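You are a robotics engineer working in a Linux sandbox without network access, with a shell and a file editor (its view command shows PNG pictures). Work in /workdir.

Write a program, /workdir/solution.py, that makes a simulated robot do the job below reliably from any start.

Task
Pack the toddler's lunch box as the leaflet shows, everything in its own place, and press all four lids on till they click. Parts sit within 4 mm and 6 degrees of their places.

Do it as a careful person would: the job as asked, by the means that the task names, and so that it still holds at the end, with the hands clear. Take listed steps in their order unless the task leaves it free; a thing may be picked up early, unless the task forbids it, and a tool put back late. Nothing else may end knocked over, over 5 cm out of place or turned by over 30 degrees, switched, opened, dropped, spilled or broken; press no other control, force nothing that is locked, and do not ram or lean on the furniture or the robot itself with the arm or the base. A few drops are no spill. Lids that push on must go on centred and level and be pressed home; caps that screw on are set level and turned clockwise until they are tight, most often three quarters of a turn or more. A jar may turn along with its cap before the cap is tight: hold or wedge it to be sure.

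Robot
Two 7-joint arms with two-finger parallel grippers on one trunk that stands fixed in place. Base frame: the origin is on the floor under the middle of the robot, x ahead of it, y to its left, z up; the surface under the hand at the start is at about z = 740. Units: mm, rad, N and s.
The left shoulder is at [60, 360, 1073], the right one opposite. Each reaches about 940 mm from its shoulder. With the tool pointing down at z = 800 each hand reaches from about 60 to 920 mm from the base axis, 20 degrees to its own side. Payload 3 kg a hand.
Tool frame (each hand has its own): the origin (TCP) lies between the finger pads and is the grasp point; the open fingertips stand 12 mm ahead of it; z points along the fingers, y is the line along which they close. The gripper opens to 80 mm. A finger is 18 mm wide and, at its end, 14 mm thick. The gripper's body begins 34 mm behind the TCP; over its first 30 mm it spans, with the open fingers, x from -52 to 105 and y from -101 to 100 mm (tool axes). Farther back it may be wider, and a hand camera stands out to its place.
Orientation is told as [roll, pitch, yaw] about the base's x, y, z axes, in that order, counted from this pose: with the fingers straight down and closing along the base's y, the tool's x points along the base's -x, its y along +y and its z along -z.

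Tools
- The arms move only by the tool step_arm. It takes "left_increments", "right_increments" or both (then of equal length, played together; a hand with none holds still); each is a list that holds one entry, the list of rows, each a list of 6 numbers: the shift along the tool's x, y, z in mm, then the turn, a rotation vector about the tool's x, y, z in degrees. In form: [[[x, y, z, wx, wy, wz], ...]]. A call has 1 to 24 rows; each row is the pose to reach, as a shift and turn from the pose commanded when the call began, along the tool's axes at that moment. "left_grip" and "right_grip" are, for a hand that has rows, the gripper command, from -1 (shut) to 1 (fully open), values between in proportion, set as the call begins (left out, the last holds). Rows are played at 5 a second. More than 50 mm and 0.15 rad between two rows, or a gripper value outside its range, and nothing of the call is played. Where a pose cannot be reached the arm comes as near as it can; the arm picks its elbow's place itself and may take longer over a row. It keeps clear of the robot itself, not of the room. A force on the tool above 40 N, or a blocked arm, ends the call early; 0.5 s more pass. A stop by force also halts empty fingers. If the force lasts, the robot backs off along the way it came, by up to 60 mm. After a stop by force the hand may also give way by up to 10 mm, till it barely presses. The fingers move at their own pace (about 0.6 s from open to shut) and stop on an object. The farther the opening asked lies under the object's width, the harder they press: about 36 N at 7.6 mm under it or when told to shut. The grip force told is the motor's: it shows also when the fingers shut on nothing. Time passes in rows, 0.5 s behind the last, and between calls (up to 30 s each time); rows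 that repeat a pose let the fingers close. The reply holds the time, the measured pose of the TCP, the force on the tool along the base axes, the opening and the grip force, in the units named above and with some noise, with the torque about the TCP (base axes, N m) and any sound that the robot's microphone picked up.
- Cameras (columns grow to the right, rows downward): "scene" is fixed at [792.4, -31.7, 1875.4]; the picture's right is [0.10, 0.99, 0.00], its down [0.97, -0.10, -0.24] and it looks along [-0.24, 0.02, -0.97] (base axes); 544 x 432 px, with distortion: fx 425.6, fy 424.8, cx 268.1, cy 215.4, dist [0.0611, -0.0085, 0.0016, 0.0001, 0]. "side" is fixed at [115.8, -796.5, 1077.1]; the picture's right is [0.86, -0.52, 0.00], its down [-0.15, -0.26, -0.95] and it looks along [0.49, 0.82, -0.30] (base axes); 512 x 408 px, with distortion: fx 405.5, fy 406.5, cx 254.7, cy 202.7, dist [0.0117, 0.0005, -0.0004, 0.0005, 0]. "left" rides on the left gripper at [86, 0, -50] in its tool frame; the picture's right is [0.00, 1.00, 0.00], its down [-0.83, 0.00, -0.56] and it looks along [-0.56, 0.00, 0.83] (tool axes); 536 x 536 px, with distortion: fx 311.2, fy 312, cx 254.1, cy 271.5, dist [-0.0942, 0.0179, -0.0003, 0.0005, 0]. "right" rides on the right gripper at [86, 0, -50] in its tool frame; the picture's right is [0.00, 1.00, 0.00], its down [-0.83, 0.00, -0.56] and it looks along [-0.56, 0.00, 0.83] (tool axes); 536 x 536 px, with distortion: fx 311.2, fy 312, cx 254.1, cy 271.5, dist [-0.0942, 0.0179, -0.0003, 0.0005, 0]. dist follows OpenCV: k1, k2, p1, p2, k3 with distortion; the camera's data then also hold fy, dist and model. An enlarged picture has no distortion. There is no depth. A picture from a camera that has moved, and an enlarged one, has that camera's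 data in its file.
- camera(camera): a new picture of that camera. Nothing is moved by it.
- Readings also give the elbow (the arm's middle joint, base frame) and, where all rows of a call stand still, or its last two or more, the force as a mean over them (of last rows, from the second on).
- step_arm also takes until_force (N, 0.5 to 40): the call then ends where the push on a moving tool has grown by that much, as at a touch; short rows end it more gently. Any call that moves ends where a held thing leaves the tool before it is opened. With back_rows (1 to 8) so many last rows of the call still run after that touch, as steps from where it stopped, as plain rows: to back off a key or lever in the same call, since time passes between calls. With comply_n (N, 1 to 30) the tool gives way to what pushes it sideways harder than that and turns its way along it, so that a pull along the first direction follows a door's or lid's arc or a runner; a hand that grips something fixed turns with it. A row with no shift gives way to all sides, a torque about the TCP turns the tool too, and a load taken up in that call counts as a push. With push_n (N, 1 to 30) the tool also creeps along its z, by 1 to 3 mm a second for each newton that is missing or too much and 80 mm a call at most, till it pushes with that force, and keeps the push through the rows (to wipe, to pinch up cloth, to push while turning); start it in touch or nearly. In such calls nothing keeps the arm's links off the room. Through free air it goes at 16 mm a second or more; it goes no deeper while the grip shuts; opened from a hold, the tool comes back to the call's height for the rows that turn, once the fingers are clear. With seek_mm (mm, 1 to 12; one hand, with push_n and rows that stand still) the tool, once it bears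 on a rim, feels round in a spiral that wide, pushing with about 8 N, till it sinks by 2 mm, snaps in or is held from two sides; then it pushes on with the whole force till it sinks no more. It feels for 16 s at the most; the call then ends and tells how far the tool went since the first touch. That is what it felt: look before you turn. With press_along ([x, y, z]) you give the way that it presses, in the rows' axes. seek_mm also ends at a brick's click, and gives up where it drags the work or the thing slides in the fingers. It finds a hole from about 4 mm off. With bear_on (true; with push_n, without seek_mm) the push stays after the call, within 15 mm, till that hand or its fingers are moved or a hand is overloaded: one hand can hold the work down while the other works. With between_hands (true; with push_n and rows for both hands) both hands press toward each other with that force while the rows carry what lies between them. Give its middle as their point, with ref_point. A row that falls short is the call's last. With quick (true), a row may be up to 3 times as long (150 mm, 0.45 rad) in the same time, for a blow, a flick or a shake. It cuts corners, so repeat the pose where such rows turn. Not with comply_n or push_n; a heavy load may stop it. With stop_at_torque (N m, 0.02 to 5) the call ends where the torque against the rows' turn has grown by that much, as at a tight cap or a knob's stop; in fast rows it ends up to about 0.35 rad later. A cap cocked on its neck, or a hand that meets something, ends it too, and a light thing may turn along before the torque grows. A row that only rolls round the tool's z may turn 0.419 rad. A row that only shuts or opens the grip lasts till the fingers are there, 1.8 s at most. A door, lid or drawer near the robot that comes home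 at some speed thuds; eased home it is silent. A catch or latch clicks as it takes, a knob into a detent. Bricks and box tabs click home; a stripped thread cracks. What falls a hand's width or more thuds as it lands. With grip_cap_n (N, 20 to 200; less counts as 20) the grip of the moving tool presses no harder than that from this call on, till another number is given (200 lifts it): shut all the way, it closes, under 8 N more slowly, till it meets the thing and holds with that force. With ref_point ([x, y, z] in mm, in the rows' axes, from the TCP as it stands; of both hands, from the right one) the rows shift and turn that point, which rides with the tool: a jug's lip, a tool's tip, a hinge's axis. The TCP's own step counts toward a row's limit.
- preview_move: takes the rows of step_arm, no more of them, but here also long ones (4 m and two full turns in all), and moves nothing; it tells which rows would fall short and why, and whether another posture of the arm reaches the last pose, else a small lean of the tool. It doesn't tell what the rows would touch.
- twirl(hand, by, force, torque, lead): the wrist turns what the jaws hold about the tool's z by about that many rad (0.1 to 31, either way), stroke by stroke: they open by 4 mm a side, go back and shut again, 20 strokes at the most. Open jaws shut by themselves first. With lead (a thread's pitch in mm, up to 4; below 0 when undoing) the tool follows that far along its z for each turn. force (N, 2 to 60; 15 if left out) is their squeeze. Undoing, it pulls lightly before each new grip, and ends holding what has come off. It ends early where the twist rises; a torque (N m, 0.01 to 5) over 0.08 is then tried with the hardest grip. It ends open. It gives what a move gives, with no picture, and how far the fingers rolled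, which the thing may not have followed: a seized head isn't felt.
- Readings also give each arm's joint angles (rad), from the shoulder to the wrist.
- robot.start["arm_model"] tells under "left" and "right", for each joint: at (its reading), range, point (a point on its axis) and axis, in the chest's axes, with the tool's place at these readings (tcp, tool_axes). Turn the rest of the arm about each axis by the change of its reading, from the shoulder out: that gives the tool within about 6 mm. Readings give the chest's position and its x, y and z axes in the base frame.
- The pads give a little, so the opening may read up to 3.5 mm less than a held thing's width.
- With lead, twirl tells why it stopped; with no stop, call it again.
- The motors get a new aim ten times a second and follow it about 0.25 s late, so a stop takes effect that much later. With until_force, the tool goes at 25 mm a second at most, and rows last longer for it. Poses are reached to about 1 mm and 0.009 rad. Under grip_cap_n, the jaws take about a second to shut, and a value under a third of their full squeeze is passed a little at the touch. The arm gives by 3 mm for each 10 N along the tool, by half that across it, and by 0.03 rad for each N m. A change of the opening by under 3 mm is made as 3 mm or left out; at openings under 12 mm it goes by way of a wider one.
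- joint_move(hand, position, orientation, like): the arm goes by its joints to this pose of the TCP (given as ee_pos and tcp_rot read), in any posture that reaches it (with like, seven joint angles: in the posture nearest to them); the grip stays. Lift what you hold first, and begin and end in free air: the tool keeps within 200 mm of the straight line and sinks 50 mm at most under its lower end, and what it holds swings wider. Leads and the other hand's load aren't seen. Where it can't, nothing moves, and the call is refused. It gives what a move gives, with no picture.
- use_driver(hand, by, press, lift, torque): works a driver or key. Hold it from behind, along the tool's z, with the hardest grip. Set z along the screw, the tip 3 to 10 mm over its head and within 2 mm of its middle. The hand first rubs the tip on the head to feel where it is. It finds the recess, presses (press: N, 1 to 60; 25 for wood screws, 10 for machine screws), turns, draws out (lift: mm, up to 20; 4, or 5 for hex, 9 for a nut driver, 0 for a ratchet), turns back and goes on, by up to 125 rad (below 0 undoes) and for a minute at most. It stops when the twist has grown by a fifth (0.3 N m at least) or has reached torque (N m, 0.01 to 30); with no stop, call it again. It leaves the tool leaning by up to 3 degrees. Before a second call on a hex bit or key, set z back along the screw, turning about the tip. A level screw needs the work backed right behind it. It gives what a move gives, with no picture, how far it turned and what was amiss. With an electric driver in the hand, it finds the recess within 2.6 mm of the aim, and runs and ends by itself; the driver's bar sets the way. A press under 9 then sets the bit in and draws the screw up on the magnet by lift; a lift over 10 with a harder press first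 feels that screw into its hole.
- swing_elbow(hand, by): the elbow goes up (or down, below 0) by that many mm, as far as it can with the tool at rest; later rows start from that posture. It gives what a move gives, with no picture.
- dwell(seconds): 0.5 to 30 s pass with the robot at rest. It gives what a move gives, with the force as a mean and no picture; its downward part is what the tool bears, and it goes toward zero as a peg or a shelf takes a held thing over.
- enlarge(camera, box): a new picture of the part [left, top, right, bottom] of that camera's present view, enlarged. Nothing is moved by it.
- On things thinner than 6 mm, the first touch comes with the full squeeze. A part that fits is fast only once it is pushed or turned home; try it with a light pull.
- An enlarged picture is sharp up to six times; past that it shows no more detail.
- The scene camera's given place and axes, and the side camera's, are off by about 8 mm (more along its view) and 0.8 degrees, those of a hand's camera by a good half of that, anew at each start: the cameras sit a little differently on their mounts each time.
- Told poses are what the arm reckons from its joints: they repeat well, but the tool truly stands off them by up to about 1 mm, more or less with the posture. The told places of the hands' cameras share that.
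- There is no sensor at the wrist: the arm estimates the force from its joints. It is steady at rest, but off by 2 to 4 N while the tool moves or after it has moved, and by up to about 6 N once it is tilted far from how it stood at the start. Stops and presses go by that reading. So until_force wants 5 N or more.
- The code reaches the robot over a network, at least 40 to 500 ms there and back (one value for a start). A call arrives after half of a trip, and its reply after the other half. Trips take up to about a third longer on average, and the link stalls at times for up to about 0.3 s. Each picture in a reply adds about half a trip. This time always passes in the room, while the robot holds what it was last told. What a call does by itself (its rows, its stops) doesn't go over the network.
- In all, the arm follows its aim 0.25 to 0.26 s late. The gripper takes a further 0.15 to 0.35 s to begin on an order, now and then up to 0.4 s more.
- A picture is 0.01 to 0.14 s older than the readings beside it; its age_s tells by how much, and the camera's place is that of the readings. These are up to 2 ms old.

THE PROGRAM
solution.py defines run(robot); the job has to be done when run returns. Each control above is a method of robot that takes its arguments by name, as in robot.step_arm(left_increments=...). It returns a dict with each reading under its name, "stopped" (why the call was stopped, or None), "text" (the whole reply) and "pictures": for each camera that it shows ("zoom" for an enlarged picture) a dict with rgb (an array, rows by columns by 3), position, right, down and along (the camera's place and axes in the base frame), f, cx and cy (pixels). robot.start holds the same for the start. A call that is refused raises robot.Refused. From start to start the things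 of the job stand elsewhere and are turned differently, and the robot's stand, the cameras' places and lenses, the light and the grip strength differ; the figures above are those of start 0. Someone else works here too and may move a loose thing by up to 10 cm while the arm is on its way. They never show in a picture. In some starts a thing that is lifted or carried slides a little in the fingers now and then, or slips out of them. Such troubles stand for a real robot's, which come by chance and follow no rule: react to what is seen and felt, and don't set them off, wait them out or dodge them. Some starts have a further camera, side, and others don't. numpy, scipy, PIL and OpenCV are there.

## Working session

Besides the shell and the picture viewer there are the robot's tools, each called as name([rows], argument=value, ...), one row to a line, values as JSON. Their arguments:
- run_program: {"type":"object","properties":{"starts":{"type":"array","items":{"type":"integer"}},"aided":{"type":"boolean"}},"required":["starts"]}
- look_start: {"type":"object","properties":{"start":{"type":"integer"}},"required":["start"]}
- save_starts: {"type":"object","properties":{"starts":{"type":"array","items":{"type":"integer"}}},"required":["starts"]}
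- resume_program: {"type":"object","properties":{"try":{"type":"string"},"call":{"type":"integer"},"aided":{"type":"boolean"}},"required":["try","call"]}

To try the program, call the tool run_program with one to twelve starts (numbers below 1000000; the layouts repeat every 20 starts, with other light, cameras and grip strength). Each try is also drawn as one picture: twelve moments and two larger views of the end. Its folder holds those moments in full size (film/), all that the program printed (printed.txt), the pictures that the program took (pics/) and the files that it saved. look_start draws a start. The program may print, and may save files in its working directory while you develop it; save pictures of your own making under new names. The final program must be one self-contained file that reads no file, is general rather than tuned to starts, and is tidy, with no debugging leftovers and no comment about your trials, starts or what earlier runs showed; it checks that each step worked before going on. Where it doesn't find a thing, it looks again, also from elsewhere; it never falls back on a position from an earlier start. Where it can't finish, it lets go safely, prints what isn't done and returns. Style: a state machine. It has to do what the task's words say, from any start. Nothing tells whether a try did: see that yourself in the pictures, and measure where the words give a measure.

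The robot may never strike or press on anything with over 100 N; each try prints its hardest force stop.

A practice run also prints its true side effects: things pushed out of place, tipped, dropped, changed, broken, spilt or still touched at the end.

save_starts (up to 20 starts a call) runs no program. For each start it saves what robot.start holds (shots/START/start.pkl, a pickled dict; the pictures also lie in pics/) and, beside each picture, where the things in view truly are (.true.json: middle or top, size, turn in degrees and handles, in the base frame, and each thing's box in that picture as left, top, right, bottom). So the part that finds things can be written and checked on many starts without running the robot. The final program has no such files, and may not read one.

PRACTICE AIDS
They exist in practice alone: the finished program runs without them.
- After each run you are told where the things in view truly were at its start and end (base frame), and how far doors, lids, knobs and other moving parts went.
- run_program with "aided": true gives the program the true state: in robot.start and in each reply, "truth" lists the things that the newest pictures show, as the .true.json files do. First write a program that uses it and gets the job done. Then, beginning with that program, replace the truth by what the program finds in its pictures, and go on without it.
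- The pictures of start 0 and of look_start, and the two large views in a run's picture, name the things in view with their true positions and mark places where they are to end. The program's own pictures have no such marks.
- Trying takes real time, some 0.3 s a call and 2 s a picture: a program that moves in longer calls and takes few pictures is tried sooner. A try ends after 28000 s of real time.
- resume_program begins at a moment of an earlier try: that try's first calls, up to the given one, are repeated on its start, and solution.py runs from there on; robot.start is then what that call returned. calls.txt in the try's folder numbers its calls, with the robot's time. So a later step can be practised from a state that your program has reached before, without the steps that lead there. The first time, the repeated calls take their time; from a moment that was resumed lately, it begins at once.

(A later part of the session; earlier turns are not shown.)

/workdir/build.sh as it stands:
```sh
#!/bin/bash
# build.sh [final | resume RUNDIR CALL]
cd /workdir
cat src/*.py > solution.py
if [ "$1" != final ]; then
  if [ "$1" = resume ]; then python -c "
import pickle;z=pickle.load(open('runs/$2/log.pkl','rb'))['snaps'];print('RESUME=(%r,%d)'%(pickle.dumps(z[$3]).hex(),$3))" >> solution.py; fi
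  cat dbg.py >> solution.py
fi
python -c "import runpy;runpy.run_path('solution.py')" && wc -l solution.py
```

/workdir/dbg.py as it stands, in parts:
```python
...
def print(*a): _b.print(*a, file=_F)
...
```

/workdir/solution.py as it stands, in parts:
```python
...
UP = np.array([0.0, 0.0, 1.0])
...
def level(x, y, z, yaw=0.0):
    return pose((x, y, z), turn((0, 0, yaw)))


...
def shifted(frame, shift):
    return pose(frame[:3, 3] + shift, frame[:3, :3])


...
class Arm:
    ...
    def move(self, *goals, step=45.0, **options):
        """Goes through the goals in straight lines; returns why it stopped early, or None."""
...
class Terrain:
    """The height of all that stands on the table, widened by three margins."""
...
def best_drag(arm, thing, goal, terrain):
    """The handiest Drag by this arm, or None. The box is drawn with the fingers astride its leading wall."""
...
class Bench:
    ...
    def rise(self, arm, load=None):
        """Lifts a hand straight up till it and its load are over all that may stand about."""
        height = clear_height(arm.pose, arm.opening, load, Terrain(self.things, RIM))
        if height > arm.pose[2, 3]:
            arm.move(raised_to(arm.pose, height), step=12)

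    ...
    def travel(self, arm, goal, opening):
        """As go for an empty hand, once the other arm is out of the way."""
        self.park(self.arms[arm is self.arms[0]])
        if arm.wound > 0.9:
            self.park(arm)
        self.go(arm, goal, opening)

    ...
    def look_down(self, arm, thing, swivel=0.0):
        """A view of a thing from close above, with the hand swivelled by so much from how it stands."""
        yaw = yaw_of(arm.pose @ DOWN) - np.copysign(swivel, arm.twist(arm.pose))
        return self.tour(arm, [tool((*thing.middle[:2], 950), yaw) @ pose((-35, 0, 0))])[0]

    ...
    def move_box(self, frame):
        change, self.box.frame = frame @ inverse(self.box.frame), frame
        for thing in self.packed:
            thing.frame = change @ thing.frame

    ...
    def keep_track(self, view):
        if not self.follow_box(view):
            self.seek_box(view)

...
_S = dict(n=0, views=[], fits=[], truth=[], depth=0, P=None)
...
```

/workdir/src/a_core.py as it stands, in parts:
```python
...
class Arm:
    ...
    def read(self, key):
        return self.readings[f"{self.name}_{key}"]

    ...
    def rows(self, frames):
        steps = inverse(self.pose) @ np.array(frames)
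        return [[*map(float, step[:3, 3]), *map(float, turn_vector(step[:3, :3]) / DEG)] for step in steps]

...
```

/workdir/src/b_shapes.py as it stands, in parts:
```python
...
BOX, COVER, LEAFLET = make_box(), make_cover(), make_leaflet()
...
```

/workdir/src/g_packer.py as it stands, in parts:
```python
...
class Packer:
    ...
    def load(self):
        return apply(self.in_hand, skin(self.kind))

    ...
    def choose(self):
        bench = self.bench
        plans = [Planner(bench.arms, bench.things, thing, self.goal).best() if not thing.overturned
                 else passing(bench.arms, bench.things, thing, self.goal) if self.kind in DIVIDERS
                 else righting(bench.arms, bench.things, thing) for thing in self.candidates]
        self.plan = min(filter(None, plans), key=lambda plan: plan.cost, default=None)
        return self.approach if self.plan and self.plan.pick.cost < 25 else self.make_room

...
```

run_program(starts=[192,193,194,195,196,197,198,199], aided=true)

```text
start 192: the program ran to its end; ended at 810 s after 423 calls; force stops 0; side effects: none; picture: runs/056_start192/film.png
truly, at the start (base frame, mm): lunch box middle [619.0, 64.0, 768.0], turned -88.0 degrees; long divider middle [747.0, 359.0, 764.0], turned -81.0 degrees; short divider middle [676.0, 348.0, 764.0], turned -81.0 degrees; short divider middle [711.0, 354.0, 764.0], turned -81.0 degrees; purple snack pot middle [668.0, -231.0, 759.0], turned 160.0 degrees; green snack pot middle [441.0, -222.0, 759.0], turned 115.0 degrees; orange snack pot middle [780.0, -98.0, 759.0], turned -44.0 degrees; sandwich square middle [428.0, 156.0, 751.0], turned 104.0 degrees; rice cake middle [415.0, 394.0, 748.0], turned -171.0 degrees;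 sandwich square middle [581.0, 488.0, 758.0], turned -39.0 degrees; rice cake middle [468.0, 309.0, 758.0], turned -48.0 degrees; mini muffin middle [792.0, 125.0, 760.0], turned -173.0 degrees; ice pack middle [735.0, 50.0, 763.0], turned -90.0 degrees; chunky spoon middle [453.0, 79.0, 748.0], turned -11.0 degrees; chunky fork middle [491.0, -11.0, 748.0], turned -91.0 degrees; snack pot lid middle [463.0, -111.0, 745.0], turned -90.0 degrees
truly, at the end (base frame, mm): lunch box middle [585.0, 63.0, 768.0], turned -89.0 degrees; long divider middle [567.0, 77.0, 762.0], turned -89.0 degrees; short divider middle [568.0, 43.0, 762.0], turned 1.0 degrees; short divider middle [567.0, 112.0, 762.0], turned 1.0 degrees; purple snack pot middle [602.0, 146.0, 763.0], turned -170.0 degrees; green snack pot middle [602.0, 78.0, 763.0], turned 131.0 degrees; orange snack pot middle [604.0, 10.0, 763.0], turned -28.0 degrees; sandwich square middle [534.0, 146.0, 755.0], turned 90.0 degrees; rice cake middle [535.0, 7.0, 768.0], turned -170.0 degrees; sandwich square middle [534.0, 146.0, 777.0], turned -90.0 degrees; rice cake middle [535.0, 8.0, 752.0], turned -170.0 degrees; mini muffin middle [534.0, 77.0, 764.0], turned -173.0 degrees; ice pack middle [569.0, -41.0, 767.0], turned 1.0 degrees; chunky spoon middle [652.0, 122.0, 752.0], turned -90.0 degrees; chunky fork middle [654.0, 5.0, 752.0], turned -89.0 degrees; snack pot lid middle [604.0, 10.0, 781.0], turned -90.0 degrees

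start 193: the program ran to its end; ended at 840 s after 449 calls; force stops 0; side effects: none; picture: runs/056_start193/film.png
truly, at the start (base frame, mm): lunch box middle [652.0, -42.0, 768.0], turned 96.0 degrees; long divider middle [796.0, 240.0, 764.0], turned -90.0 degrees; short divider middle [724.0, 240.0, 764.0], turned -90.0 degrees; short divider middle [760.0, 240.0, 764.0], turned -90.0 degrees; purple snack pot middle [649.0, -536.0, 759.0], turned -51.0 degrees; green snack pot middle [634.0, -435.0, 759.0], turned -86.0 degrees; orange snack pot middle [593.0, -220.0, 759.0], turned -71.0 degrees; sandwich square middle [464.0, 144.0, 751.0], turned 123.0 degrees; rice cake middle [474.0, 271.0, 748.0], turned -57.0 degrees; sandwich square middle [575.0, 365.0, 759.0], turned 22.0 degrees; rice cake middle [667.0, 467.0, 748.0], turned -82.0 degrees; mini muffin middle [866.0, 206.0, 760.0], turned 31.0 degrees; ice pack middle [851.0, 9.0, 763.0], turned 88.0 degrees; chunky spoon middle [495.0, -1.0, 748.0], turned -94.0 degrees; chunky fork middle [486.0, -129.0, 748.0], turned -146.0 degrees; snack pot lid middle [589.0, -320.0, 745.0], turned 0.0 degrees
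truly, at the end (base frame, mm): lunch box middle [657.0, -42.0, 768.0], turned 97.0 degrees; long divider middle [677.0, -55.0, 762.0], turned -84.0 degrees; short divider middle [673.0, -21.0, 762.0], turned 7.0 degrees; short divider middle [681.0, -89.0, 762.0], turned 7.0 degrees; purple snack pot middle [651.0, -127.0, 763.0], turned -12.0 degrees; green snack pot middle [644.0, -59.0, 763.0], turned -63.0 degrees; orange snack pot middle [635.0, 10.0, 763.0], turned -49.0 degrees; sandwich square middle [718.0, -120.0, 755.0], turned 96.0 degrees; rice cake middle [702.0, 17.0, 768.0], turned -50.0 degrees; sandwich square middle [719.0, -120.0, 777.0], turned -84.0 degrees; rice cake middle [702.0, 18.0, 752.0], turned 165.0 degrees; mini muffin middle [710.0, -52.0, 764.0], turned 42.0 degrees; ice pack middle [663.0, 61.0, 767.0], turned -175.0 degrees; chunky spoon middle [598.0, -109.0, 752.0], turned 97.0 degrees; chunky fork middle [584.0, 8.0, 752.0], turned 97.0 degrees; snack pot lid middle [652.0, -127.0, 782.0], turned 30.0 degrees

start 194: the program ran to its end; ended at 844 s after 430 calls; force stops 0; side effects: none; picture: runs/056_start194/film.png
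truly, at the start (base frame, mm): lunch box middle [695.0, 0.0, 768.0], turned -90.0 degrees; long divider middle [880.0, 234.0, 764.0], turned -95.0 degrees; short divider middle [808.0, 240.0, 764.0], turned -95.0 degrees; short divider middle [844.0, 237.0, 764.0], turned -95.0 degrees; purple snack pot middle [582.0, -520.0, 759.0], turned -142.0 degrees; green snack pot middle [680.0, -402.0, 759.0], turned 15.0 degrees; orange snack pot middle [880.0, -108.0, 759.0], turned -176.0 degrees; sandwich square middle [830.0, 442.0, 751.0], turned 31.0 degrees; rice cake middle [633.0, 194.0, 758.0], turned 57.0 degrees; sandwich square middle [585.0, 381.0, 761.0], turned -93.0 degrees; rice cake middle [535.0, 201.0, 753.0], turned 176.0 degrees; mini muffin middle [510.0, 295.0, 760.0], turned 73.0 degrees; ice pack middle [859.0, 40.0, 763.0], turned 27.0 degrees; chunky spoon middle [551.0, 87.0, 748.0], turned 90.0 degrees; chunky fork middle [567.0, -63.0, 748.0], turned -110.0 degrees; snack pot lid middle [590.0, -178.0, 745.0], turned -71.0 degrees
truly, at the end (base frame, mm): lunch box middle [698.0, 1.0, 768.0], turned -90.0 degrees; long divider middle [680.0, 16.0, 762.0], turned -90.0 degrees; short divider middle [680.0, -19.0, 762.0], turned 0.0 degrees; short divider middle [680.0, 51.0, 762.0], turned 0.0 degrees; purple snack pot middle [714.0, 86.0, 763.0], turned -97.0 degrees; green snack pot middle [715.0, 16.0, 763.0], turned 42.0 degrees; orange snack pot middle [715.0, -53.0, 763.0], turned -130.0 degrees; sandwich square middle [647.0, 85.0, 755.0], turned 1.0 degrees; rice cake middle [646.0, -53.0, 752.0], turned 87.0 degrees; sandwich square middle [647.0, 85.0, 777.0], turned -180.0 degrees; rice cake middle [646.0, -53.0, 768.0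], turned 25.0 degrees; mini muffin middle [647.0, 16.0, 764.0], turned 118.0 degrees; ice pack middle [680.0, -102.0, 767.0], turned 0.0 degrees; chunky spoon middle [765.0, 61.0, 752.0], turned -90.0 degrees; chunky fork middle [764.0, -58.0, 752.0], turned -91.0 degrees; snack pot lid middle [715.0, 16.0, 781.0], turned -56.0 degrees

start 195: the program ran to its end; ended at 831 s after 447 calls; force stops 0; side effects: none; picture: runs/056_start195/film.png
truly, at the start (base frame, mm): lunch box middle [604.0, -123.0, 768.0], turned -88.0 degrees; long divider middle [801.0, 189.0, 764.0], turned -87.0 degrees; short divider middle [729.0, 185.0, 764.0], turned -87.0 degrees; short divider middle [765.0, 187.0, 764.0], turned -87.0 degrees; purple snack pot middle [531.0, -322.0, 759.0], turned 168.0 degrees; green snack pot middle [546.0, -445.0, 759.0], turned -158.0 degrees; orange snack pot middle [761.0, -137.0, 759.0], turned 88.0 degrees; sandwich square middle [476.0, 130.0, 761.0], turned -161.0 degrees; rice cake middle [578.0, 52.0, 748.0], turned 176.0 degrees; sandwich square middle [583.0, 372.0, 757.0], turned 179.0 degrees; rice cake middle [534.0, 246.0, 758.0], turned 132.0 degrees; mini muffin middle [425.0, 211.0, 760.0], turned 167.0 degrees; ice pack middle [753.0, 11.0, 763.0], turned 78.0 degrees; chunky spoon middle [444.0, -16.0, 748.0], turned 125.0 degrees; chunky fork middle [440.0, -172.0, 748.0], turned 65.0 degrees; snack pot lid middle [448.0, -303.0, 745.0], turned -91.0 degrees
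truly, at the end (base frame, mm): lunch box middle [605.0, -123.0, 768.0], turned -88.0 degrees; long divider middle [587.0, -110.0, 762.0], turned -88.0 degrees; short divider middle [588.0, -144.0, 762.0], turned -178.0 degrees; short divider middle [587.0, -75.0, 762.0], turned 2.0 degrees; purple snack pot middle [619.0, -40.0, 763.0], turned -161.0 degrees; green snack pot middle [622.0, -108.0, 763.0], turned -128.0 degrees; orange snack pot middle [624.0, -176.0, 763.0], turned 90.0 degrees; sandwich square middle [552.0, -42.0, 755.0], turned -178.0 degrees; rice cake middle [556.0, -180.0, 752.0], turned 112.0 degrees; sandwich square middle [551.0, -41.0, 777.0], turned -178.0 degrees; rice cake middle [556.0, -181.0, 768.0], turned 43.0 degrees; mini muffin middle [554.0, -112.0, 764.0], turned 79.0 degrees; ice pack middle [590.0, -227.0, 767.0], turned 2.0 degrees; chunky spoon middle [670.0, -62.0, 752.0], turned -88.0 degrees; chunky fork middle [675.0, -180.0, 752.0], turned -89.0 degrees; snack pot lid middle [622.0, -107.0, 782.0], turned -76.0 degrees

start 196: the program ran to its end; ended at 806 s after 430 calls; force stops 0; side effects: none; picture: runs/056_start196/film.png
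truly, at the start (base frame, mm): lunch box middle [645.0, 6.0, 768.0], turned -88.0 degrees; long divider middle [786.0, 261.0, 764.0], turned -96.0 degrees; short divider middle [715.0, 269.0, 764.0], turned -96.0 degrees; short divider middle [750.0, 265.0, 764.0], turned -96.0 degrees; purple snack pot middle [596.0, -305.0, 759.0], turned -102.0 degrees; green snack pot middle [580.0, -506.0, 759.0], turned 153.0 degrees; orange snack pot middle [589.0, -166.0, 759.0], turned 63.0 degrees; sandwich square middle [637.0, 284.0, 761.0], turned 116.0 degrees; rice cake middle [540.0, 310.0, 758.0], turned -12.0 degrees; sandwich square middle [581.0, 397.0, 761.0], turned -88.0 degrees; rice cake middle [437.0, 282.0, 748.0], turned -52.0 degrees; mini muffin middle [529.0, 202.0, 770.0], turned 17.0 degrees; ice pack middle [785.0, -6.0, 763.0], turned -92.0 degrees; chunky spoon middle [487.0, 116.0, 748.0], turned -167.0 degrees; chunky fork middle [488.0, 21.0, 748.0], turned 122.0 degrees; snack pot lid middle [483.0, -106.0, 745.0], turned -97.0 degrees
truly, at the end (base frame, mm): lunch box middle [649.0, 8.0, 768.0], turned -88.0 degrees; long divider middle [631.0, 21.0, 762.0], turned -88.0 degrees; short divider middle [630.0, 56.0, 762.0], turned 2.0 degrees; short divider middle [633.0, -13.0, 762.0], turned 2.0 degrees; purple snack pot middle [663.0, 92.0, 763.0], turned -70.0 degrees; green snack pot middle [666.0, 23.0, 763.0], turned -159.0 degrees; orange snack pot middle [668.0, -45.0, 763.0], turned 80.0 degrees; sandwich square middle [596.0, 89.0, 755.0], turned 92.0 degrees; rice cake middle [600.0, -48.0, 752.0], turned 4.0 degrees; sandwich square middle [595.0, 90.0, 777.0], turned -178.0 degrees; rice cake middle [600.0, -49.0, 768.0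], turned -20.0 degrees; mini muffin middle [598.0, 21.0, 764.0], turned 49.0 degrees; ice pack middle [635.0, -97.0, 767.0], turned -179.0 degrees; chunky spoon middle [715.0, 69.0, 752.0], turned -88.0 degrees; chunky fork middle [718.0, -48.0, 752.0], turned -88.0 degrees; snack pot lid middle [663.0, 92.0, 781.0], turned -68.0 degrees

start 197: the program ran to its end; ended at 952 s after 438 calls; force stops 0; side effects: none; picture: runs/056_start197/film.png
truly, at the start (base frame, mm): lunch box middle [595.0, -50.0, 768.0], turned -90.0 degrees; long divider middle [754.0, 266.0, 764.0], turned -82.0 degrees; short divider middle [683.0, 256.0, 764.0], turned -82.0 degrees; short divider middle [718.0, 261.0, 764.0], turned -82.0 degrees; purple snack pot middle [535.0, -345.0, 759.0], turned -110.0 degrees; green snack pot middle [526.0, -443.0, 759.0], turned 45.0 degrees; orange snack pot middle [549.0, -248.0, 759.0], turned -76.0 degrees; sandwich square middle [743.0, 425.0, 751.0], turned 68.0 degrees; rice cake middle [475.0, 239.0, 758.0], turned -70.0 degrees; sandwich square middle [476.0, 406.0, 758.0], turned -15.0 degrees; rice cake middle [459.0, 141.0, 754.0], turned 1.0 degrees; mini muffin middle [583.0, 156.0, 770.0], turned 105.0 degrees; ice pack middle [761.0, 80.0, 763.0], turned -149.0 degrees; chunky spoon middle [436.0, 29.0, 748.0], turned -100.0 degrees; chunky fork middle [437.0, -72.0, 748.0], turned 172.0 degrees; snack pot lid middle [450.0, -184.0, 745.0], turned -68.0 degrees
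truly, at the end (base frame, mm): lunch box middle [600.0, -49.0, 768.0], turned -90.0 degrees; long divider middle [582.0, -35.0, 762.0], turned -90.0 degrees; short divider middle [583.0, -70.0, 762.0], turned 0.0 degrees; short divider middle [582.0, -1.0, 762.0], turned 0.0 degrees; purple snack pot middle [616.0, 36.0, 763.0], turned -80.0 degrees; green snack pot middle [616.0, -33.0, 763.0], turned 89.0 degrees; orange snack pot middle [615.0, -102.0, 763.0], turned -60.0 degrees; sandwich square middle [548.0, 34.0, 755.0], turned 0.0 degrees; rice cake middle [549.0, -104.0, 752.0], turned -24.0 degrees; sandwich square middle [548.0, 35.0, 777.0], turned 0.0 degrees; rice cake middle [549.0, -105.0, 768.0], turned 7.0 degrees; mini muffin middle [550.0, -36.0, 764.0], turned 135.0 degrees; ice pack middle [582.0, -153.0, 767.0], turned -180.0 degrees; chunky spoon middle [665.0, 10.0, 752.0], turned -90.0 degrees; chunky fork middle [666.0, -107.0, 752.0], turned -90.0 degrees; snack pot lid middle [615.0, -102.0, 782.0], turned -53.0 degrees

start 198: the program ran to its end; ended at 824 s after 450 calls; force stops 0; side effects: none; picture: runs/056_start198/film.png
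truly, at the start (base frame, mm): lunch box middle [685.0, -11.0, 768.0], turned -87.0 degrees; long divider middle [850.0, 298.0, 764.0], turned -91.0 degrees; short divider middle [778.0, 299.0, 764.0], turned -91.0 degrees; short divider middle [814.0, 298.0, 764.0], turned -91.0 degrees; purple snack pot middle [724.0, -193.0, 759.0], turned 63.0 degrees; green snack pot middle [613.0, -459.0, 759.0], turned 19.0 degrees; orange snack pot middle [839.0, -191.0, 759.0], turned 159.0 degrees; sandwich square middle [568.0, 495.0, 751.0], turned 117.0 degrees; rice cake middle [675.0, 229.0, 758.0], turned 162.0 degrees; sandwich square middle [799.0, 501.0, 751.0], turned 124.0 degrees; rice cake middle [708.0, 349.0, 758.0], turned 134.0 degrees; mini muffin middle [938.0, 281.0, 760.0], turned 136.0 degrees; ice pack middle [847.0, 121.0, 763.0], turned -111.0 degrees; chunky spoon middle [556.0, 79.0, 748.0], turned -80.0 degrees; chunky fork middle [532.0, -67.0, 748.0], turned -65.0 degrees; snack pot lid middle [696.0, -283.0, 745.0], turned -84.0 degrees
truly, at the end (base frame, mm): lunch box middle [693.0, -10.0, 768.0], turned -87.0 degrees; long divider middle [674.0, 3.0, 762.0], turned -87.0 degrees; short divider middle [676.0, -31.0, 762.0], turned 3.0 degrees; short divider middle [672.0, 38.0, 762.0], turned 3.0 degrees; purple snack pot middle [705.0, 74.0, 763.0], turned 81.0 degrees; green snack pot middle [707.0, 5.0, 763.0], turned 67.0 degrees; orange snack pot middle [711.0, -64.0, 763.0], turned 162.0 degrees; sandwich square middle [637.0, 70.0, 777.0], turned 93.0 degrees; rice cake middle [644.0, -67.0, 768.0], turned -166.0 degrees; sandwich square middle [637.0, 71.0, 755.0], turned 93.0 degrees; rice cake middle [644.0, -66.0, 752.0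], turned 166.0 degrees; mini muffin middle [640.0, 2.0, 764.0], turned -41.0 degrees; ice pack middle [680.0, -114.0, 767.0], turned 3.0 degrees; chunky spoon middle [756.0, 53.0, 752.0], turned -88.0 degrees; chunky fork middle [761.0, -66.0, 752.0], turned -88.0 degrees; snack pot lid middle [705.0, 74.0, 781.0], turned -54.0 degrees

start 199: the program ran to its end; ended at 860 s after 468 calls; force stops 0; side effects: none; picture: runs/056_start199/film.png
truly, at the start (base frame, mm): lunch box middle [595.0, -150.0, 768.0], turned -90.0 degrees; long divider middle [746.0, 140.0, 764.0], turned -90.0 degrees; short divider middle [674.0, 140.0, 764.0], turned -90.0 degrees; short divider middle [710.0, 140.0, 764.0], turned -90.0 degrees; purple snack pot middle [579.0, -541.0, 759.0], turned 129.0 degrees; green snack pot middle [466.0, -569.0, 759.0], turned -62.0 degrees; orange snack pot middle [526.0, -330.0, 759.0], turned -22.0 degrees; sandwich square middle [521.0, 23.0, 761.0], turned -177.0 degrees; rice cake middle [510.0, 319.0, 748.0], turned 31.0 degrees; sandwich square middle [630.0, 294.0, 756.0], turned 28.0 degrees; rice cake middle [395.0, 101.0, 748.0], turned 62.0 degrees; mini muffin middle [854.0, 239.0, 760.0], turned -93.0 degrees; ice pack middle [735.0, -111.0, 763.0], turned -105.0 degrees; chunky spoon middle [441.0, -66.0, 748.0], turned 63.0 degrees; chunky fork middle [434.0, -210.0, 748.0], turned 2.0 degrees; snack pot lid middle [432.0, -322.0, 745.0], turned 28.0 degrees
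truly, at the end (base frame, mm): lunch box middle [597.0, -148.0, 768.0], turned -90.0 degrees; long divider middle [580.0, -134.0, 762.0], turned -90.0 degrees; short divider middle [580.0, -168.0, 762.0], turned 180.0 degrees; short divider middle [580.0, -99.0, 762.0], turned 0.0 degrees; purple snack pot middle [613.0, -64.0, 763.0], turned 174.0 degrees; green snack pot middle [614.0, -132.0, 763.0], turned -18.0 degrees; orange snack pot middle [614.0, -203.0, 763.0], turned -7.0 degrees; sandwich square middle [546.0, -65.0, 755.0], turned 180.0 degrees; rice cake middle [545.0, -202.0, 768.0], turned -65.0 degrees; sandwich square middle [546.0, -65.0, 777.0], turned 1.0 degrees; rice cake middle [545.0, -203.0, 752.0], turned -28.0 degrees; mini muffin middle [545.0, -135.0, 764.0], turned 147.0 degrees; ice pack middle [579.0, -251.0, 767.0], turned 180.0 degrees; chunky spoon middle [665.0, -89.0, 752.0], turned -90.0 degrees; chunky fork middle [664.0, -206.0, 752.0], turned -90.0 degrees; snack pot lid middle [613.0, -64.0, 781.0], turned 58.0 degrees
```

```bash
cd /workdir; python rep.py 056; for d in runs/055_start* runs/056_start*; do tail -2 $d/dbg.txt | head -1; done | sort | uniq -c
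```

```text
== 056_start192 ['END #423 t810 cpu52']
  short divider: off[ 3.6 -0.1  0. ] TRUE-err[-0.3  0.4  0. ] y0.0 t0/0
  short divider: off[ 3.8 -0.1  0. ] TRUE-err[-0.7  0.3  0. ] y0.0 t0/0
  NUDGE check
  DRAWN BOX True
  box lid: off[2.4 1.8 0. ]
== 056_start193 ['END #449 t840 cpu54']
  purple pot: it did not come up with the hand
  SEEK [(array([ 636.9, -520.3,  758.8]), 's0.96', False, 'err[ 0.9  0.7 -0.2] y0.0 t0/0')] find
  NUDGE check
== 056_start194 ['END #430 t844 cpu48']
  short divider: off[4.3 0.3 0. ] TRUE-err[-1.  0.  0.] y0.0 t0/0
  pot lid: off[3.1 1.  0. ] TRUE-
  NUDGE check
  fork: off[-2.4  1.3  0. ] TRUE-err[ 3.5 -0.8 -0.2] y-1.0 t0/0
== 056_start195 ['END #447 t831 cpu51']
  green pot: it is not under the hand
  pot lid: off[2. 1. 0.] TRUE-err[-3.  -1.   0.1] y0.0 t0/0
  muffin: off[-1.3 -2.4  0. ] TRUE-err[1.  2.7 0.7] y0.0 t0/0
  NUDGE check
  sandwich: the left hand was stopped on its way: stopped in row 6 (left hand): the held thing left the tool; the commanded pose is 
  SEEK [(array([576.2, 289.5, 760.7]), 's0.91', False, 'err[ 0.2  1.5 -0.3] y-0.2 t0/0'), (array([551. , -41.5, 755. ]), 's0.80', True, 'err[ 0.   0.5 -0. ] y0.1 t0/0')] 
== 056_start196 ['END #430 t806 cpu52']
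  pot lid: off[2.7 0.6 0. ] TRUE-err[-3.4 -1.   1.1] y0.0 t0/0
  NUDGE check
  pot lid: off[2.4 0.6 0. ] TRUE-err[-3.4 -1.   1.1] y0.0 t0/0
== 056_start197 ['END #438 t952 cpu53']
  pot lid: off[1.9 2.6 0. ] TRUE-
  NUDGE check
  pot lid: off[1.9 2.7 0. ] TRUE-
  muffin: off[ 3.4 -1.9  0. ] TRUE-err[-2.5  2.5  0.7] y0.0 t0/0
  NUDGE check
  box lid: off[1.4 2.7 0. ]
== 056_start198 ['END #450 t824 cpu49']
  short divider: off[4.7 0.4 0. ] TRUE-err[-1.5 -0.   0. ] y0.0 t0/0
  NUDGE check
  spoon: off[-3.3 -2.3  0. ] TRUE-err[ 4.3  1.1 -0.2] y1.0 t0/0
  box lid: it does not go down into its place
  box lid: off[2.5 2.6 0. ]
== 056_start199 ['END #468 t860 cpu56']
  NUDGE check
  pot lid: the right hand was stopped on its way: stopped in row 7 (right hand): the held thing left the tool; the commanded pose is
  SEEK [(array([ 431.2, -321.9,  745.5]), 's0.81', False, 'err[-0.8  0.1  0.5] y0.0 t0/0'), (array([ 452.7, -451.9,  745.7]), 's0.77', False, ''), (array([ 579.7, -315.3,
  box lid: #437 r [ 698.1 -396.8  872.6] F[-1.6  0.9 -0.4] w0.0/31.2 row 6 (right hand): the held thing left the tool; the commanded  ['heard: thud']
  box lid: the right hand was stopped on its way: stopped in row 6 (right hand): the held thing left the tool; the commanded pose is
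  SEEK [(array([ 727.2, -460.4,  746.3]), 's0.98', False, '')] find
     16 The lunch box is packed and shut.
```

```bash
cd /workdir; cat > ev2.py <<'E'
"""ev2.py RUN...: worst true offsets in the box frame, from the last truths of aided runs"""
import sys,glob,pickle,numpy as np
N,F,C=-51.5,15.5,(-54.5,14.5,83.5)
P={'long divider':[(-18,14.5,762,90,180)],'short divider':[(-18,-20,762,0,180),(-18,49,762,0,180)],'orange snack pot':[(F,C[0],763,0,0)],'green snack pot':[(F,C[1],763,0,0)],'purple snack pot':[(F,C[2],763,0,0)],
'sandwich square':[(N,C[2],755,0,90),(N,C[2],777,0,90)],'rice cake':[(N,C[0],752,0,0),(N,C[0],768,0,0)],'mini muffin':[(N,C[1],764,0,0)],'ice pack':[(-18,-103,767,0,180)],
'chunky spoon':[(66.5,58.75,752,-90,360)],'chunky fork':[(66.5,-58.75,752,-90,360)],'snack pot lid':[(F,c,781.5,0,0) for c in C]}
for run in sys.argv[1:]:
  for d in sorted(glob.glob('/workdir/runs/%s_start*'%run),key=lambda d:int(d.split('start')[1])):
    V=pickle.load(open(d+'/log.pkl','rb'))['views']; res={}
    for v in V:
        B=[t for t in v['truth'] if t['name']=='lunch box']
        if not B: continue
        b=np.array(B[0]['centre']); a=np.radians(B[0]['yaw']+90); R=np.array([[np.cos(a),np.sin(a)],[-np.sin(a),np.cos(a)]])
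        for t in v['truth']:
            if t['name'] in P:
                c=np.array(t['centre']); p=np.r_[R@(c[:2]-b[:2]),c[2]]
                i,q=min(enumerate(P[t['name']]),key=lambda q:np.linalg.norm(p-q[1][:3])); dd=np.linalg.norm(p-q[:3])
                y=abs((t['yaw']-B[0]['yaw']-90-q[3]+q[4]/2)%q[4]-q[4]/2) if q[4] else 0
                if dd<15: res[t['name'],i]=(dd,max(y,t['tilt']),t['name'])
    o=sorted(res.values())[::-1]
    print(d.split('/')[-1],len(o),'parts; worst',['%s %.1f'%(x[2],x[0]) for x in o[:3]],'angle %.0f'%max(x[1] for x in o))
E
python ev2.py 055 056
```

```text
055_start184 15 parts; worst ['purple snack pot 2.7', 'sandwich square 2.2', 'chunky fork 1.9'] angle 1
055_start185 15 parts; worst ['purple snack pot 2.5', 'snack pot lid 1.7', 'rice cake 1.6'] angle 1
055_start186 15 parts; worst ['rice cake 2.2', 'short divider 1.9', 'green snack pot 1.8'] angle 1
055_start187 15 parts; worst ['green snack pot 3.0', 'chunky fork 2.9', 'orange snack pot 2.8'] angle 1
055_start188 15 parts; worst ['snack pot lid 2.8', 'orange snack pot 2.7', 'purple snack pot 2.0'] angle 1
055_start189 15 parts; worst ['chunky fork 1.9', 'snack pot lid 1.8', 'orange snack pot 1.7'] angle 1
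055_start190 15 parts; worst ['snack pot lid 3.6', 'purple snack pot 3.5', 'green snack pot 3.5'] angle 1
055_start191 15 parts; worst ['chunky spoon 1.7', 'snack pot lid 1.7', 'sandwich square 1.6'] angle 1
056_start192 15 parts; worst ['purple snack pot 3.1', 'snack pot lid 2.9', 'orange snack pot 2.8'] angle 1
056_start193 15 parts; worst ['mini muffin 1.9', 'ice pack 1.6', 'sandwich square 1.6'] angle 2
056_start194 15 parts; worst ['snack pot lid 1.7', 'purple snack pot 1.6', 'orange snack pot 1.6'] angle 1
056_start195 15 parts; worst ['snack pot lid 2.3', 'green snack pot 2.0', 'mini muffin 2.0'] angle 1
056_start196 15 parts; worst ['green snack pot 2.0', 'orange snack pot 1.9', 'chunky spoon 1.6'] angle 1
056_start197 15 parts; worst ['mini muffin 2.1', 'snack pot lid 1.7', 'rice cake 1.6'] angle 0
056_start198 15 parts; worst ['chunky fork 1.7', 'rice cake 1.2', 'snack pot lid 1.0'] angle 1
056_start199 15 parts; worst ['green snack pot 2.1', 'orange snack pot 1.6', 'mini muffin 1.6'] angle 1
```

```bash
cd /workdir; cat > ev3.py <<'E'
import sys,glob,pickle,numpy as np
from importlib import import_module
N,F,C=-51.5,15.5,(-54.5,14.5,83.5)
P={'orange snack pot':(F,C[0]),'green snack pot':(F,C[1]),'purple snack pot':(F,C[2])}
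np.set_printoptions(precision=1,suppress=True,linewidth=200)
allr={}
for d in sorted(glob.glob('/workdir/runs/05[56]_start*')):
    V=pickle.load(open(d+'/log.pkl','rb'))['views']; rows={}
    for v in V:
        B=[t for t in v['truth'] if t['name']=='lunch box']
        if not B: continue
        b=np.array(B[0]['centre']); a=np.radians(B[0]['yaw']+90); R=np.array([[np.cos(a),np.sin(a)],[-np.sin(a),np.cos(a)]])
        for t in v['truth']:
            if t['name'] in P:
                p=R@(np.array(t['centre'][:2])-b[:2])-P[t['name']]
                if np.linalg.norm(p)<10 and t['centre'][2]<765: rows.setdefault(v['kind'],{})[t['name'][:1]]=p; rows[v['kind']]['box']=np.r_[b[:2],B[0]['yaw']]
    if d[-3:] in sys.argv[1:]:
        print(d)
        for k,r in rows.items(): print('  ',k,r)
    for k,r in rows.items():
        for n,p in r.items():
            if n!='box' and d[-3:] not in ('187','190','192'): allr.setdefault((k,n),[]).append(p)
for k,v in allr.items():
    if k[0] in ('purple pot','pot lid','muffin','ice pack','box lid'): print(k,len(v),np.mean(v,0),np.std(v,0))
E
python ev3.py 190 192 | sed 's/array//g'
```

```text
/workdir/runs/055_start190
   orange pot {'o': ([-1.5, -0.5]), 'box': ([ 699., -100.,  -90.])}
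   green pot {'o': ([-1.5, -0.5]), 'box': ([ 699., -100.,  -90.]), 'g': ([-0.5, -0.5])}
   purple pot {'g': ([-0.5, -0.5]), 'box': ([ 699., -100.,  -90.]), 'o': ([-1.5, -0.5]), 'p': ([-0.5, -0.5])}
   pot lid {'p': ([1.5, 0.5]), 'box': ([ 700., -100.,  -90.]), 'g': ([1.5, 0.5]), 'o': ([-1.5,  0.5])}
   muffin {'p': ([1.5, 0.5]), 'box': ([ 700., -100.,  -90.]), 'g': ([1.5, 0.5]), 'o': ([-1.5,  0.5])}
   rice cake {'p': ([1.5, 0.5]), 'box': ([ 700., -100.,  -90.]), 'g': ([1.5, 0.5]), 'o': ([-1.5,  0.5])}
   sandwich {'p': ([2. , 0.8]), 'box': ([ 661., -100.,  -91.]), 'g': ([ 3.3, -0.2]), 'o': ([1.4, 0.8])}
   fork {'p': ([2. , 0.8]), 'box': ([ 661., -100.,  -91.]), 'g': ([ 3.3, -0.2]), 'o': ([1.4, 0.8])}
   spoon {'p': ([2. , 0.8]), 'box': ([ 661., -100.,  -91.]), 'g': ([ 3.3, -0.2]), 'o': ([1.4, 0.8])}
   ice pack {'p': ([2. , 0.8]), 'box': ([ 661., -100.,  -91.]), 'g': ([ 3.3, -0.2]), 'o': ([1.4, 0.8])}
   box lid {'p': ([ 3.5, -0.5]), 'box': ([663., -99., -90.]), 'g': ([ 3.5, -0.5]), 'o': ([0.5, 0.5])}
/workdir/runs/056_start192
   orange pot {'o': ([-0.4, -0.1]), 'box': ([621.,  64., -88.])}
   green pot {'o': ([-0.4, -0.1]), 'box': ([621.,  64., -88.]), 'g': ([-0., -1.])}
   purple pot {'g': ([-0., -1.]), 'box': ([621.,  64., -88.]), 'o': ([-0.4, -0.1]), 'p': ([ 0.4, -0. ])}
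   pot lid {'p': ([ 1.4, -1. ]), 'box': ([622.,  64., -88.]), 'g': ([-1.,  0.]), 'o': ([0.6, 0.9])}
   muffin {'p': ([ 1.4, -1. ]), 'box': ([622.,  64., -88.]), 'g': ([-1.,  0.]), 'o': ([0.6, 0.9])}
   rice cake {'p': ([ 1.4, -1. ]), 'box': ([622.,  64., -88.]), 'g': ([-1.,  0.]), 'o': ([0.6, 0.9])}
   sandwich {'p': ([ 1.4, -1. ]), 'box': ([622.,  64., -88.]), 'g': ([-1.,  0.]), 'o': ([0.6, 0.9])}
   fork {'p': ([ 1.4, -1. ]), 'box': ([622.,  64., -88.]), 'g': ([-1.,  0.]), 'o': ([0.6, 0.9])}
   spoon {'p': ([ 1.4, -1. ]), 'box': ([622.,  64., -88.]), 'g': ([-1.,  0.]), 'o': ([0.6, 0.9])}
   ice pack {'p': ([ 2.9, -1.8]), 'box': ([583.,  62., -89.]), 'g': ([0.8, 0.2]), 'o': ([2.6, 1.2])}
   box lid {'p': ([ 2.9, -0.8]), 'box': ([585.,  63., -89.]), 'g': ([1.8, 0.2]), 'o': ([2.6, 1.2])}
('purple pot', 'g') 13 [ 0.4 -0.1] [0.2 0.5]
('purple pot', 'o') 13 [0.4 0.4] [0.6 0.9]
('purple pot', 'p') 13 [ 0.4 -0.1] [0.6 0.7]
('pot lid', 'p') 13 [0.7 0.4] [0.7 0.8]
('pot lid', 'g') 13 [0.7 0.5] [0.8 0.9]
('pot lid', 'o') 13 [0.5 0.3] [0.8 0.7]
('muffin', 'p') 13 [0.8 0.5] [0.7 0.7]
('muffin', 'g') 13 [0.8 0.5] [0.8 0.9]
('muffin', 'o') 13 [0.4 0.3] [0.8 0.7]
('ice pack', 'p') 13 [0.5 0.5] [0.9 0.7]
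('ice pack', 'g') 13 [0.8 0.5] [0.8 0.9]
('ice pack', 'o') 13 [0.6 0.4] [0.7 0.6]
('box lid', 'p') 13 [0.9 0.5] [0.6 1. ]
('box lid', 'g') 13 [0.8 0.6] [0.9 0.7]
('box lid', 'o') 13 [0.9 0.5] [0.9 0.7]
```

```bash
cd /workdir; grep -l "DRAWN BOX True" runs/*/dbg.txt | tr '\n' ' '; cat > ev4.py <<'E'
import sys,glob,pickle,re,numpy as np
exec(open('ev2.py').read().split('for run')[0])
np.set_printoptions(precision=1,suppress=True,linewidth=200)
import subprocess
for f in subprocess.getoutput('grep -l "DRAWN BOX True" runs/*/dbg.txt').split():
    d=f[:-8]
    try: V=pickle.load(open(d+'/log.pkl','rb'))['views']
    except: continue
    before={};after={};b0=None;moved=False
    for v in V:
        B=[t for t in v['truth'] if t['name']=='lunch box']
        if not B: continue
        b=np.array(B[0]['centre']); a=np.radians(B[0]['yaw']+90); R=np.array([[np.cos(a),np.sin(a)],[-np.sin(a),np.cos(a)]])
        if b0 is not None and np.linalg.norm(b-b0)>25 and v['state']=='make_room': moved=True; mv=(b-b0,a*57.3-a0*57.3)
        b0=b;a0=a
        for t in v['truth']:
            if t['name'] in P:
                c=np.array(t['centre']); p=np.r_[R@(c[:2]-b[:2]),c[2]]
                i,q=min(enumerate(P[t['name']]),key=lambda q:np.linalg.norm(p-q[1][:3])); dd=p-q[:3]
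                if np.linalg.norm(dd)<8:
                    if moved: after.setdefault((t['name'],i),dd)
                    else: before[t['name'],i]=dd
    if moved: print(d,mv,{k[0].replace('snack ','')[:6]+str(k[1]):round((after[k]-before[k])[0],1) for k in before if k in after})
E
python ev4.py | sed 's/np.float64//g'
```

```text
runs/041_start127/dbg.txt runs/043_start132/dbg.txt runs/044_start147/dbg.txt runs/044_start150/dbg.txt runs/055_start187/dbg.txt runs/055_start190/dbg.txt runs/056_start192/dbg.txt runs/041_start127 (array([-39.,  -2.,   0.]), (0.0)) {'long d0': (0.0), 'short 0': (0.0), 'short 1': (0.0), 'purple0': (2.0), 'green 0': (2.0), 'orange0': (2.0), 'sandwi1': (1.0), 'rice c1': (1.0), 'sandwi0': (1.0), 'rice c0': (1.0), 'mini m0': (1.0), 'chunky0': (2.0), 'pot li2': (2.0)}
runs/043_start132 (array([-39.,  -2.,   0.]), (-1.0000736613927508)) {'long d0': (-0.2), 'short 0': (0.4), 'short 1': (0.2), 'orange0': (2.9), 'green 0': (1.7), 'purple0': (0.6), 'pot li0': (2.9), 'mini m0': (0.8), 'rice c0': (2.0), 'sandwi0': (0.6), 'rice c1': (1.0), 'sandwi1': (0.6), 'chunky0': (0.9)}
runs/044_start147 (array([-40.,  -3.,   0.]), (-1.0000736613927508)) {'long d0': (-0.3), 'short 0': (1.4), 'short 1': (0.2), 'orange0': (2.9), 'green 0': (1.7), 'purple0': (1.5), 'pot li2': (1.5), 'mini m0': (0.7), 'rice c0': (1.0), 'sandwi0': (0.5), 'rice c1': (2.0), 'sandwi1': (0.6), 'chunky0': (1.9)}
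runs/044_start150 (array([-39.,  -1.,   0.]), (0.0)) {'long d0': (0.0), 'short 0': (0.0), 'short 1': (0.0), 'orange0': (2.0), 'green 0': (2.0), 'purple0': (2.0), 'pot li1': (2.0), 'mini m0': (1.0), 'rice c0': (1.0), 'sandwi0': (2.0), 'rice c1': (1.0)}
runs/055_start187 (array([-41.,  -2.,   0.]), (-1.0000736613927508)) {'long d0': (-0.2), 'short 0': (0.4), 'short 1': (0.1), 'orange0': (3.0), 'green 0': (0.7), 'purple0': (0.5), 'pot li2': (0.5), 'mini m0': (0.8), 'rice c0': (1.0), 'sandwi0': (0.6), 'rice c1': (1.0), 'sandwi1': (0.6), 'chunky0': (0.9)}
runs/055_start190 (array([-39.,   0.,   0.]), (-1.0000736613927508)) {'long d0': (-0.2), 'short 0': (0.4), 'short 1': (0.1), 'orange0': (2.9), 'green 0': (1.8), 'purple0': (0.5), 'pot li1': (1.8), 'mini m0': (0.7), 'rice c0': (2.0), 'sandwi0': (0.5), 'rice c1': (2.0)}
runs/056_start192 (array([-39.,  -2.,   0.]), (-1.0000736613927508)) {'long d0': (0.7), 'short 0': (0.4), 'short 1': (0.2), 'orange0': (1.9), 'green 0': (1.7), 'purple0': (1.5), 'pot li0': (1.9), 'mini m0': (0.7), 'rice c0': (2.0), 'sandwi0': (1.6), 'rice c1': (2.0), 'sandwi1': (0.5), 'chunky0': (2.0)}
```

```bash
cd /workdir; cat src/a_core.py | sed -n 75,251p
```

```text
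def tilt_of(frame):
    return np.arccos(np.clip(frame[2, 2], -1, 1))


def yaw_of(frame):
    upright = turn(-lean_of(frame[:3, 2])) @ frame[:3, :3]
    return np.arctan2(upright[1, 0], upright[0, 0])


def gap(first, second):
    """Horizontal distance between two poses."""
    return np.linalg.norm(first[:2, 3] - second[:2, 3])


def angle_between(first, second):
    return np.arccos(np.clip((np.trace(first[:3, :3].T @ second[:3, :3]) - 1) / 2, -1, 1))


def disc(radius):
    return cv2.getStructuringElement(cv2.MORPH_ELLIPSE, (2 * radius + 1,) * 2)


DOWN = pose(rotation=np.diag([-1.0, 1.0, -1.0]))


def tool(position, yaw, lean=(0, 0, 0)):
    """Tool pose with the fingers down, turned by yaw and then leant by a rotation vector."""
    return pose(position, turn(lean) @ turn((0, 0, yaw))) @ DOWN


# ----------------------------------------------------------------------------- arms

STILL = [0.0] * 6
FINGERTIP = 12.0            # ahead of the TCP
OUT_OF_REACH = "out of reach"


class Fault(Exception):
    """A step did not work; the state machine decides what follows."""


class Arm:
    """One arm: what it can reach, its straight moves and its gripper."""

    HAND, WRIST, UPPER_ARM, FOREARM = 207.0, 88.0, 327.0, 393.0
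    SPAN, FOLDED = 715.0, 228.0     # the most and the least from shoulder to wrist
    ELBOW_ROOM = 290.0              # kept from the other hand's home

    def __init__(self, robot, name, readings):
        self.robot, self.name, self.readings = robot, name, readings
        self.side = 1 if name == "left" else -1
        self.shoulder = np.array([60.0, 360.0 * self.side, 1073.0])
        self.home = tool((380, 440 * self.side, 1060), 0)
        self.mount, self.balance = np.zeros(6), np.ones(3)      # its camera's pose error and colour cast
        self.handicap = 0.0                                     # added to the cost of its plans
        self.clicked = False

    def read(self, key):
        return self.readings[f"{self.name}_{key}"]

    @property
    def pose(self):
        rotation = Rotation.from_euler("xyz", self.read("tcp_rot")).as_matrix()
        return pose(self.read("ee_pos"), rotation) @ DOWN

    @property
    def opening(self):
        return self.read("grip_width")

    @property
    def wound(self):
        """How far the upper arm has crept round its own axis."""
        return abs(self.read("joint angles")[2])

    def bearing(self, position):
        offset = position - self.shoulder
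        return np.arctan2(offset[1], offset[0])

    def twist(self, frame):
        """The hand's turn from the middle of the last joint's range."""
        return wrap(yaw_of(frame @ DOWN) - self.bearing(frame[:3, 3]) + self.side * 45 * DEG)

    def reserve(self, frame):
        """How much farther the arm could stretch at this pose."""
        axis = frame[:3, 2]
        offset = frame[:3, 3] - self.HAND * axis - self.shoulder
        along = offset @ axis
        across = np.sqrt(max(offset @ offset - along ** 2, 0))
        return self.SPAN - np.hypot(along, across - self.WRIST)

    def wrist_bend(self, frame):
        """About how far the hand is bent in from the line of the forearm."""
        offset = frame[:3, 3] - self.HAND * frame[:3, 2] - self.shoulder
        outward = unit(offset * (1, 1, 0))
        across, rise = offset @ outward - self.WRIST, offset[2]
        span = np.hypot(across, rise)
        opening = np.arccos(np.clip((self.FOREARM ** 2 + span ** 2 - self.UPPER_ARM ** 2) / (2 * self.FOREARM * span), -1, 1))
        return 78 * DEG + np.arctan2(rise, across) - opening - np.arcsin(frame[:3, 2] @ outward)

    def cramped(self, frame):
        """Whether the elbow would fold too far at this pose or straight above it."""
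        nearest = raised_to(frame, max(frame[2, 3], self.shoulder[2] + self.HAND * frame[2, 2]))
        return self.reserve(nearest) > self.SPAN - self.FOLDED

    def reaches(self, frame):
        return (self.reserve(frame) > 0 and not self.cramped(frame) and abs(self.twist(frame)) < 157 * DEG
                and self.wrist_bend(frame) > -22 * DEG
                and np.linalg.norm(frame[:2, 3] * (1, -1) - self.home[:2, 3]) > self.ELBOW_ROOM)

    def within_reach(self, frame):
        """The pose, moved towards the shoulder or away from it as far as need be."""
        inward = unit((self.shoulder - frame[:3, 3]) * (1, 1, 0)) * (-1 if self.cramped(frame) else 1)
        nearer = (shifted(frame, distance * inward) for distance in range(0, 300, 10))
        return next((near for near in nearer if self.reaches(near) and self.reserve(near) > 12), frame)

    def line(self, start, end, step):
        """Poses from start to end, turning the way that the last joint allows."""
        ends = []
        for frame in (start, end):
            yaw = self.twist(frame) + self.bearing(frame[:3, 3]) - self.side * 45 * DEG
            ends.append(np.r_[frame[:3, 3], yaw, lean_of(-frame[:3, 2])])
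        change = ends[1] - ends[0]
        angle = abs(change[3]) + np.linalg.norm(change[4:])
        count = int(np.ceil(max(np.linalg.norm(change[:3]) / step, angle / 0.135, 1)))
        values = ends[0] + np.arange(1, count + 1)[:, None] / count * change
        return [tool(value[:3], value[3], value[4:]) for value in values]

    def rows(self, frames):
        steps = inverse(self.pose) @ np.array(frames)
        return [[*map(float, step[:3, 3]), *map(float, turn_vector(step[:3, :3]) / DEG)] for step in steps]

    def call(self, rows, opening=None, **options):
        if opening is not None:
            options[f"{self.name}_grip"] = float(np.clip(opening / 40 - 1, -1, 1))
        reply = self.robot.step_arm(**{f"{self.name}_increments": [rows]}, **options)
        self.readings.update(reply)
        self.clicked |= "snap" in reply["text"].partition("heard")[2]
        return reply

    def move(self, *goals, step=45.0, **options):
        """Goes through the goals in straight lines; returns why it stopped early, or None."""
        frames, start = [], self.pose
        for goal in goals:
            frames += self.line(start, goal, step)
            start = goal
        frames.append(start)
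        for first in range(0, len(frames), 24):
            reply = self.call(self.rows(frames[first:first + 24]), **options)
            if reply["stopped"]:
                return reply["stopped"]
            if OUT_OF_REACH in reply["text"] and np.linalg.norm(
                    self.pose[:3, 3] - frames[first:first + 24][-1][:3, 3]) > 3:
                return OUT_OF_REACH
        return None

    def grip(self, opening, settle=False):
        """Drives the jaws to this opening with the arm at rest; on soft food they take a while to settle."""
        if self.call([STILL] * 3, opening)["stopped"] or settle:
            for _ in range(5):
                before = self.opening
                if not self.call([STILL] * 3)["stopped"] and abs(self.opening - before) < 0.5:
                    break

    def holds(self, soft=False):
        """Whether the jaws press on something. The press on soft food is faint, so it is felt several times."""
        for _ in range(4):
            if self.read("grip_force") > (0.5 if soft else 5) and self.opening > 1.5:
                return True
            self.readings.update(self.robot.dwell(seconds=0.5))
        return False

    def unwind(self):
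        """Brings the joints back to their plain posture, with the hand at home."""
        plain = [0.25 * self.side, -0.7, 0.0, 2.73, 0.0, 1.1, 0.25 * self.side]
        with suppress(self.robot.Refused):
            self.readings.update(self.robot.joint_move(
                hand=self.name, position=self.home[:3, 3].tolist(), orientation=[0.0, 0.0, 0.0], like=plain))
```

```bash
cd /workdir; grep -n -B3 -A3 "DRAWN BOX" runs/056_start192/dbg.txt | cut -c1-160; grep -n "FIND ice" runs/056_start192/dbg.txt; sed -n 375,392p runs/056_start192/calls.txt | cut -c1-200
```

```text
211-FIND ice pack #376 t710 cpu48 j3 0.4 0.0
212-    follow_box lunch box v383 s0.29 n147 d[-0.  -0.9  0.1] a0.7 err[-5.8 -1.6 -0.6] y-0.2 t0/0
213-    follow_box lunch box v383 s0.99 n146 d[ 6.2 -0.8  0.1] a1.0 err[ 0.4 -1.6 -0.5] y-0.4 t0/0
214:  DRAWN BOX True
215-  plan left c21 at[735.5  48.9 762.7] pick t0 c0 o39 l0.0 g(0,p0) place z809 fall19 
216-    relocate ice pack v385 s1.00 n89 d[0.2 0.5 0.1] a0.1 err[ 0.6 -0.6 -0.2] y-0.2 t0/0
217-    close_in ice pack v387 s0.94 n89 d[-0.  -0.1 -0. ] a0.0 err[ 0.6 -0.7 -0.2] y-0.3 t0/0
211:FIND ice pack #376 t710 cpu48 j3 0.4 0.0
375 710.4 s step_arm
376 710.5 s camera
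377 717.9 s step_arm
378 718.9 s step_arm
379 720.4 s step_arm
380 725.6 s step_arm
381 726.9 s step_arm
382 730.4 s step_arm
383 730.6 s camera
384 734.6 s step_arm
385 734.9 s camera
386 736.7 s step_arm
387 736.9 s camera
388 738.0 s step_arm
389 739.9 s step_arm
390 742.1 s step_arm
391 744.4 s step_arm
392 748.7 s step_arm
```

```bash
cd /workdir; ./build.sh resume 056_start192 376; cat >> solution.py <<'E'
HOOK='''
def rel():
    T=_S['truth']; B=[t for t in T if t['name']=='lunch box'][0]; bb=np.array(B['centre'][:2])
    o={}
    for t in T:
        p=np.array(t['centre'][:2])-bb
        if abs(p[0])<80 and abs(p[1])<110 and t['name']!='lunch box': o[t['name'][:6]+str(int(t['centre'][2])//10)+'%+d'%round(p[1]/69)]=p[0]
    return bb,B['yaw'],o
arm=b.arms[0]
b.keep_track(b.look_down(arm,b.box)); r0=rel()
for k,(d,step,bite) in enumerate(((-45,1,6),(40,2.5,6),(-45,8,6),(40,0.5,6),(-45,20,6))):
    goal=b.box.frame@level(d,0,0)
    way=best_drag(arm,b.box,goal,Terrain([t for t in b.loose])) or best_drag(b.arms[1],b.box,goal,Terrain([t for t in b.loose]))
    a=way.arm
    b.travel(a,shifted(way.start,UP*12),way.opening)
    a.move(shifted(way.start,UP*12),step=8,until_force=8)
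    a.move(shifted(way.start,-UP*bite),step=3)
    a.move(shifted(way.end,-UP*bite),step=step)
    b.rise(a); b.move_box(goal); b.keep_track(b.look_down(a,b.box)); r1=rel()
    print('DRAG',d,step,r1[0]-r0[0],r1[1]-r0[1],{k:r1[2][k]-r0[2][k] for k in r0[2] if k in r1[2]}); r0=r1
raise SystemExit
'''
E
```

```text
2237 solution.py
```

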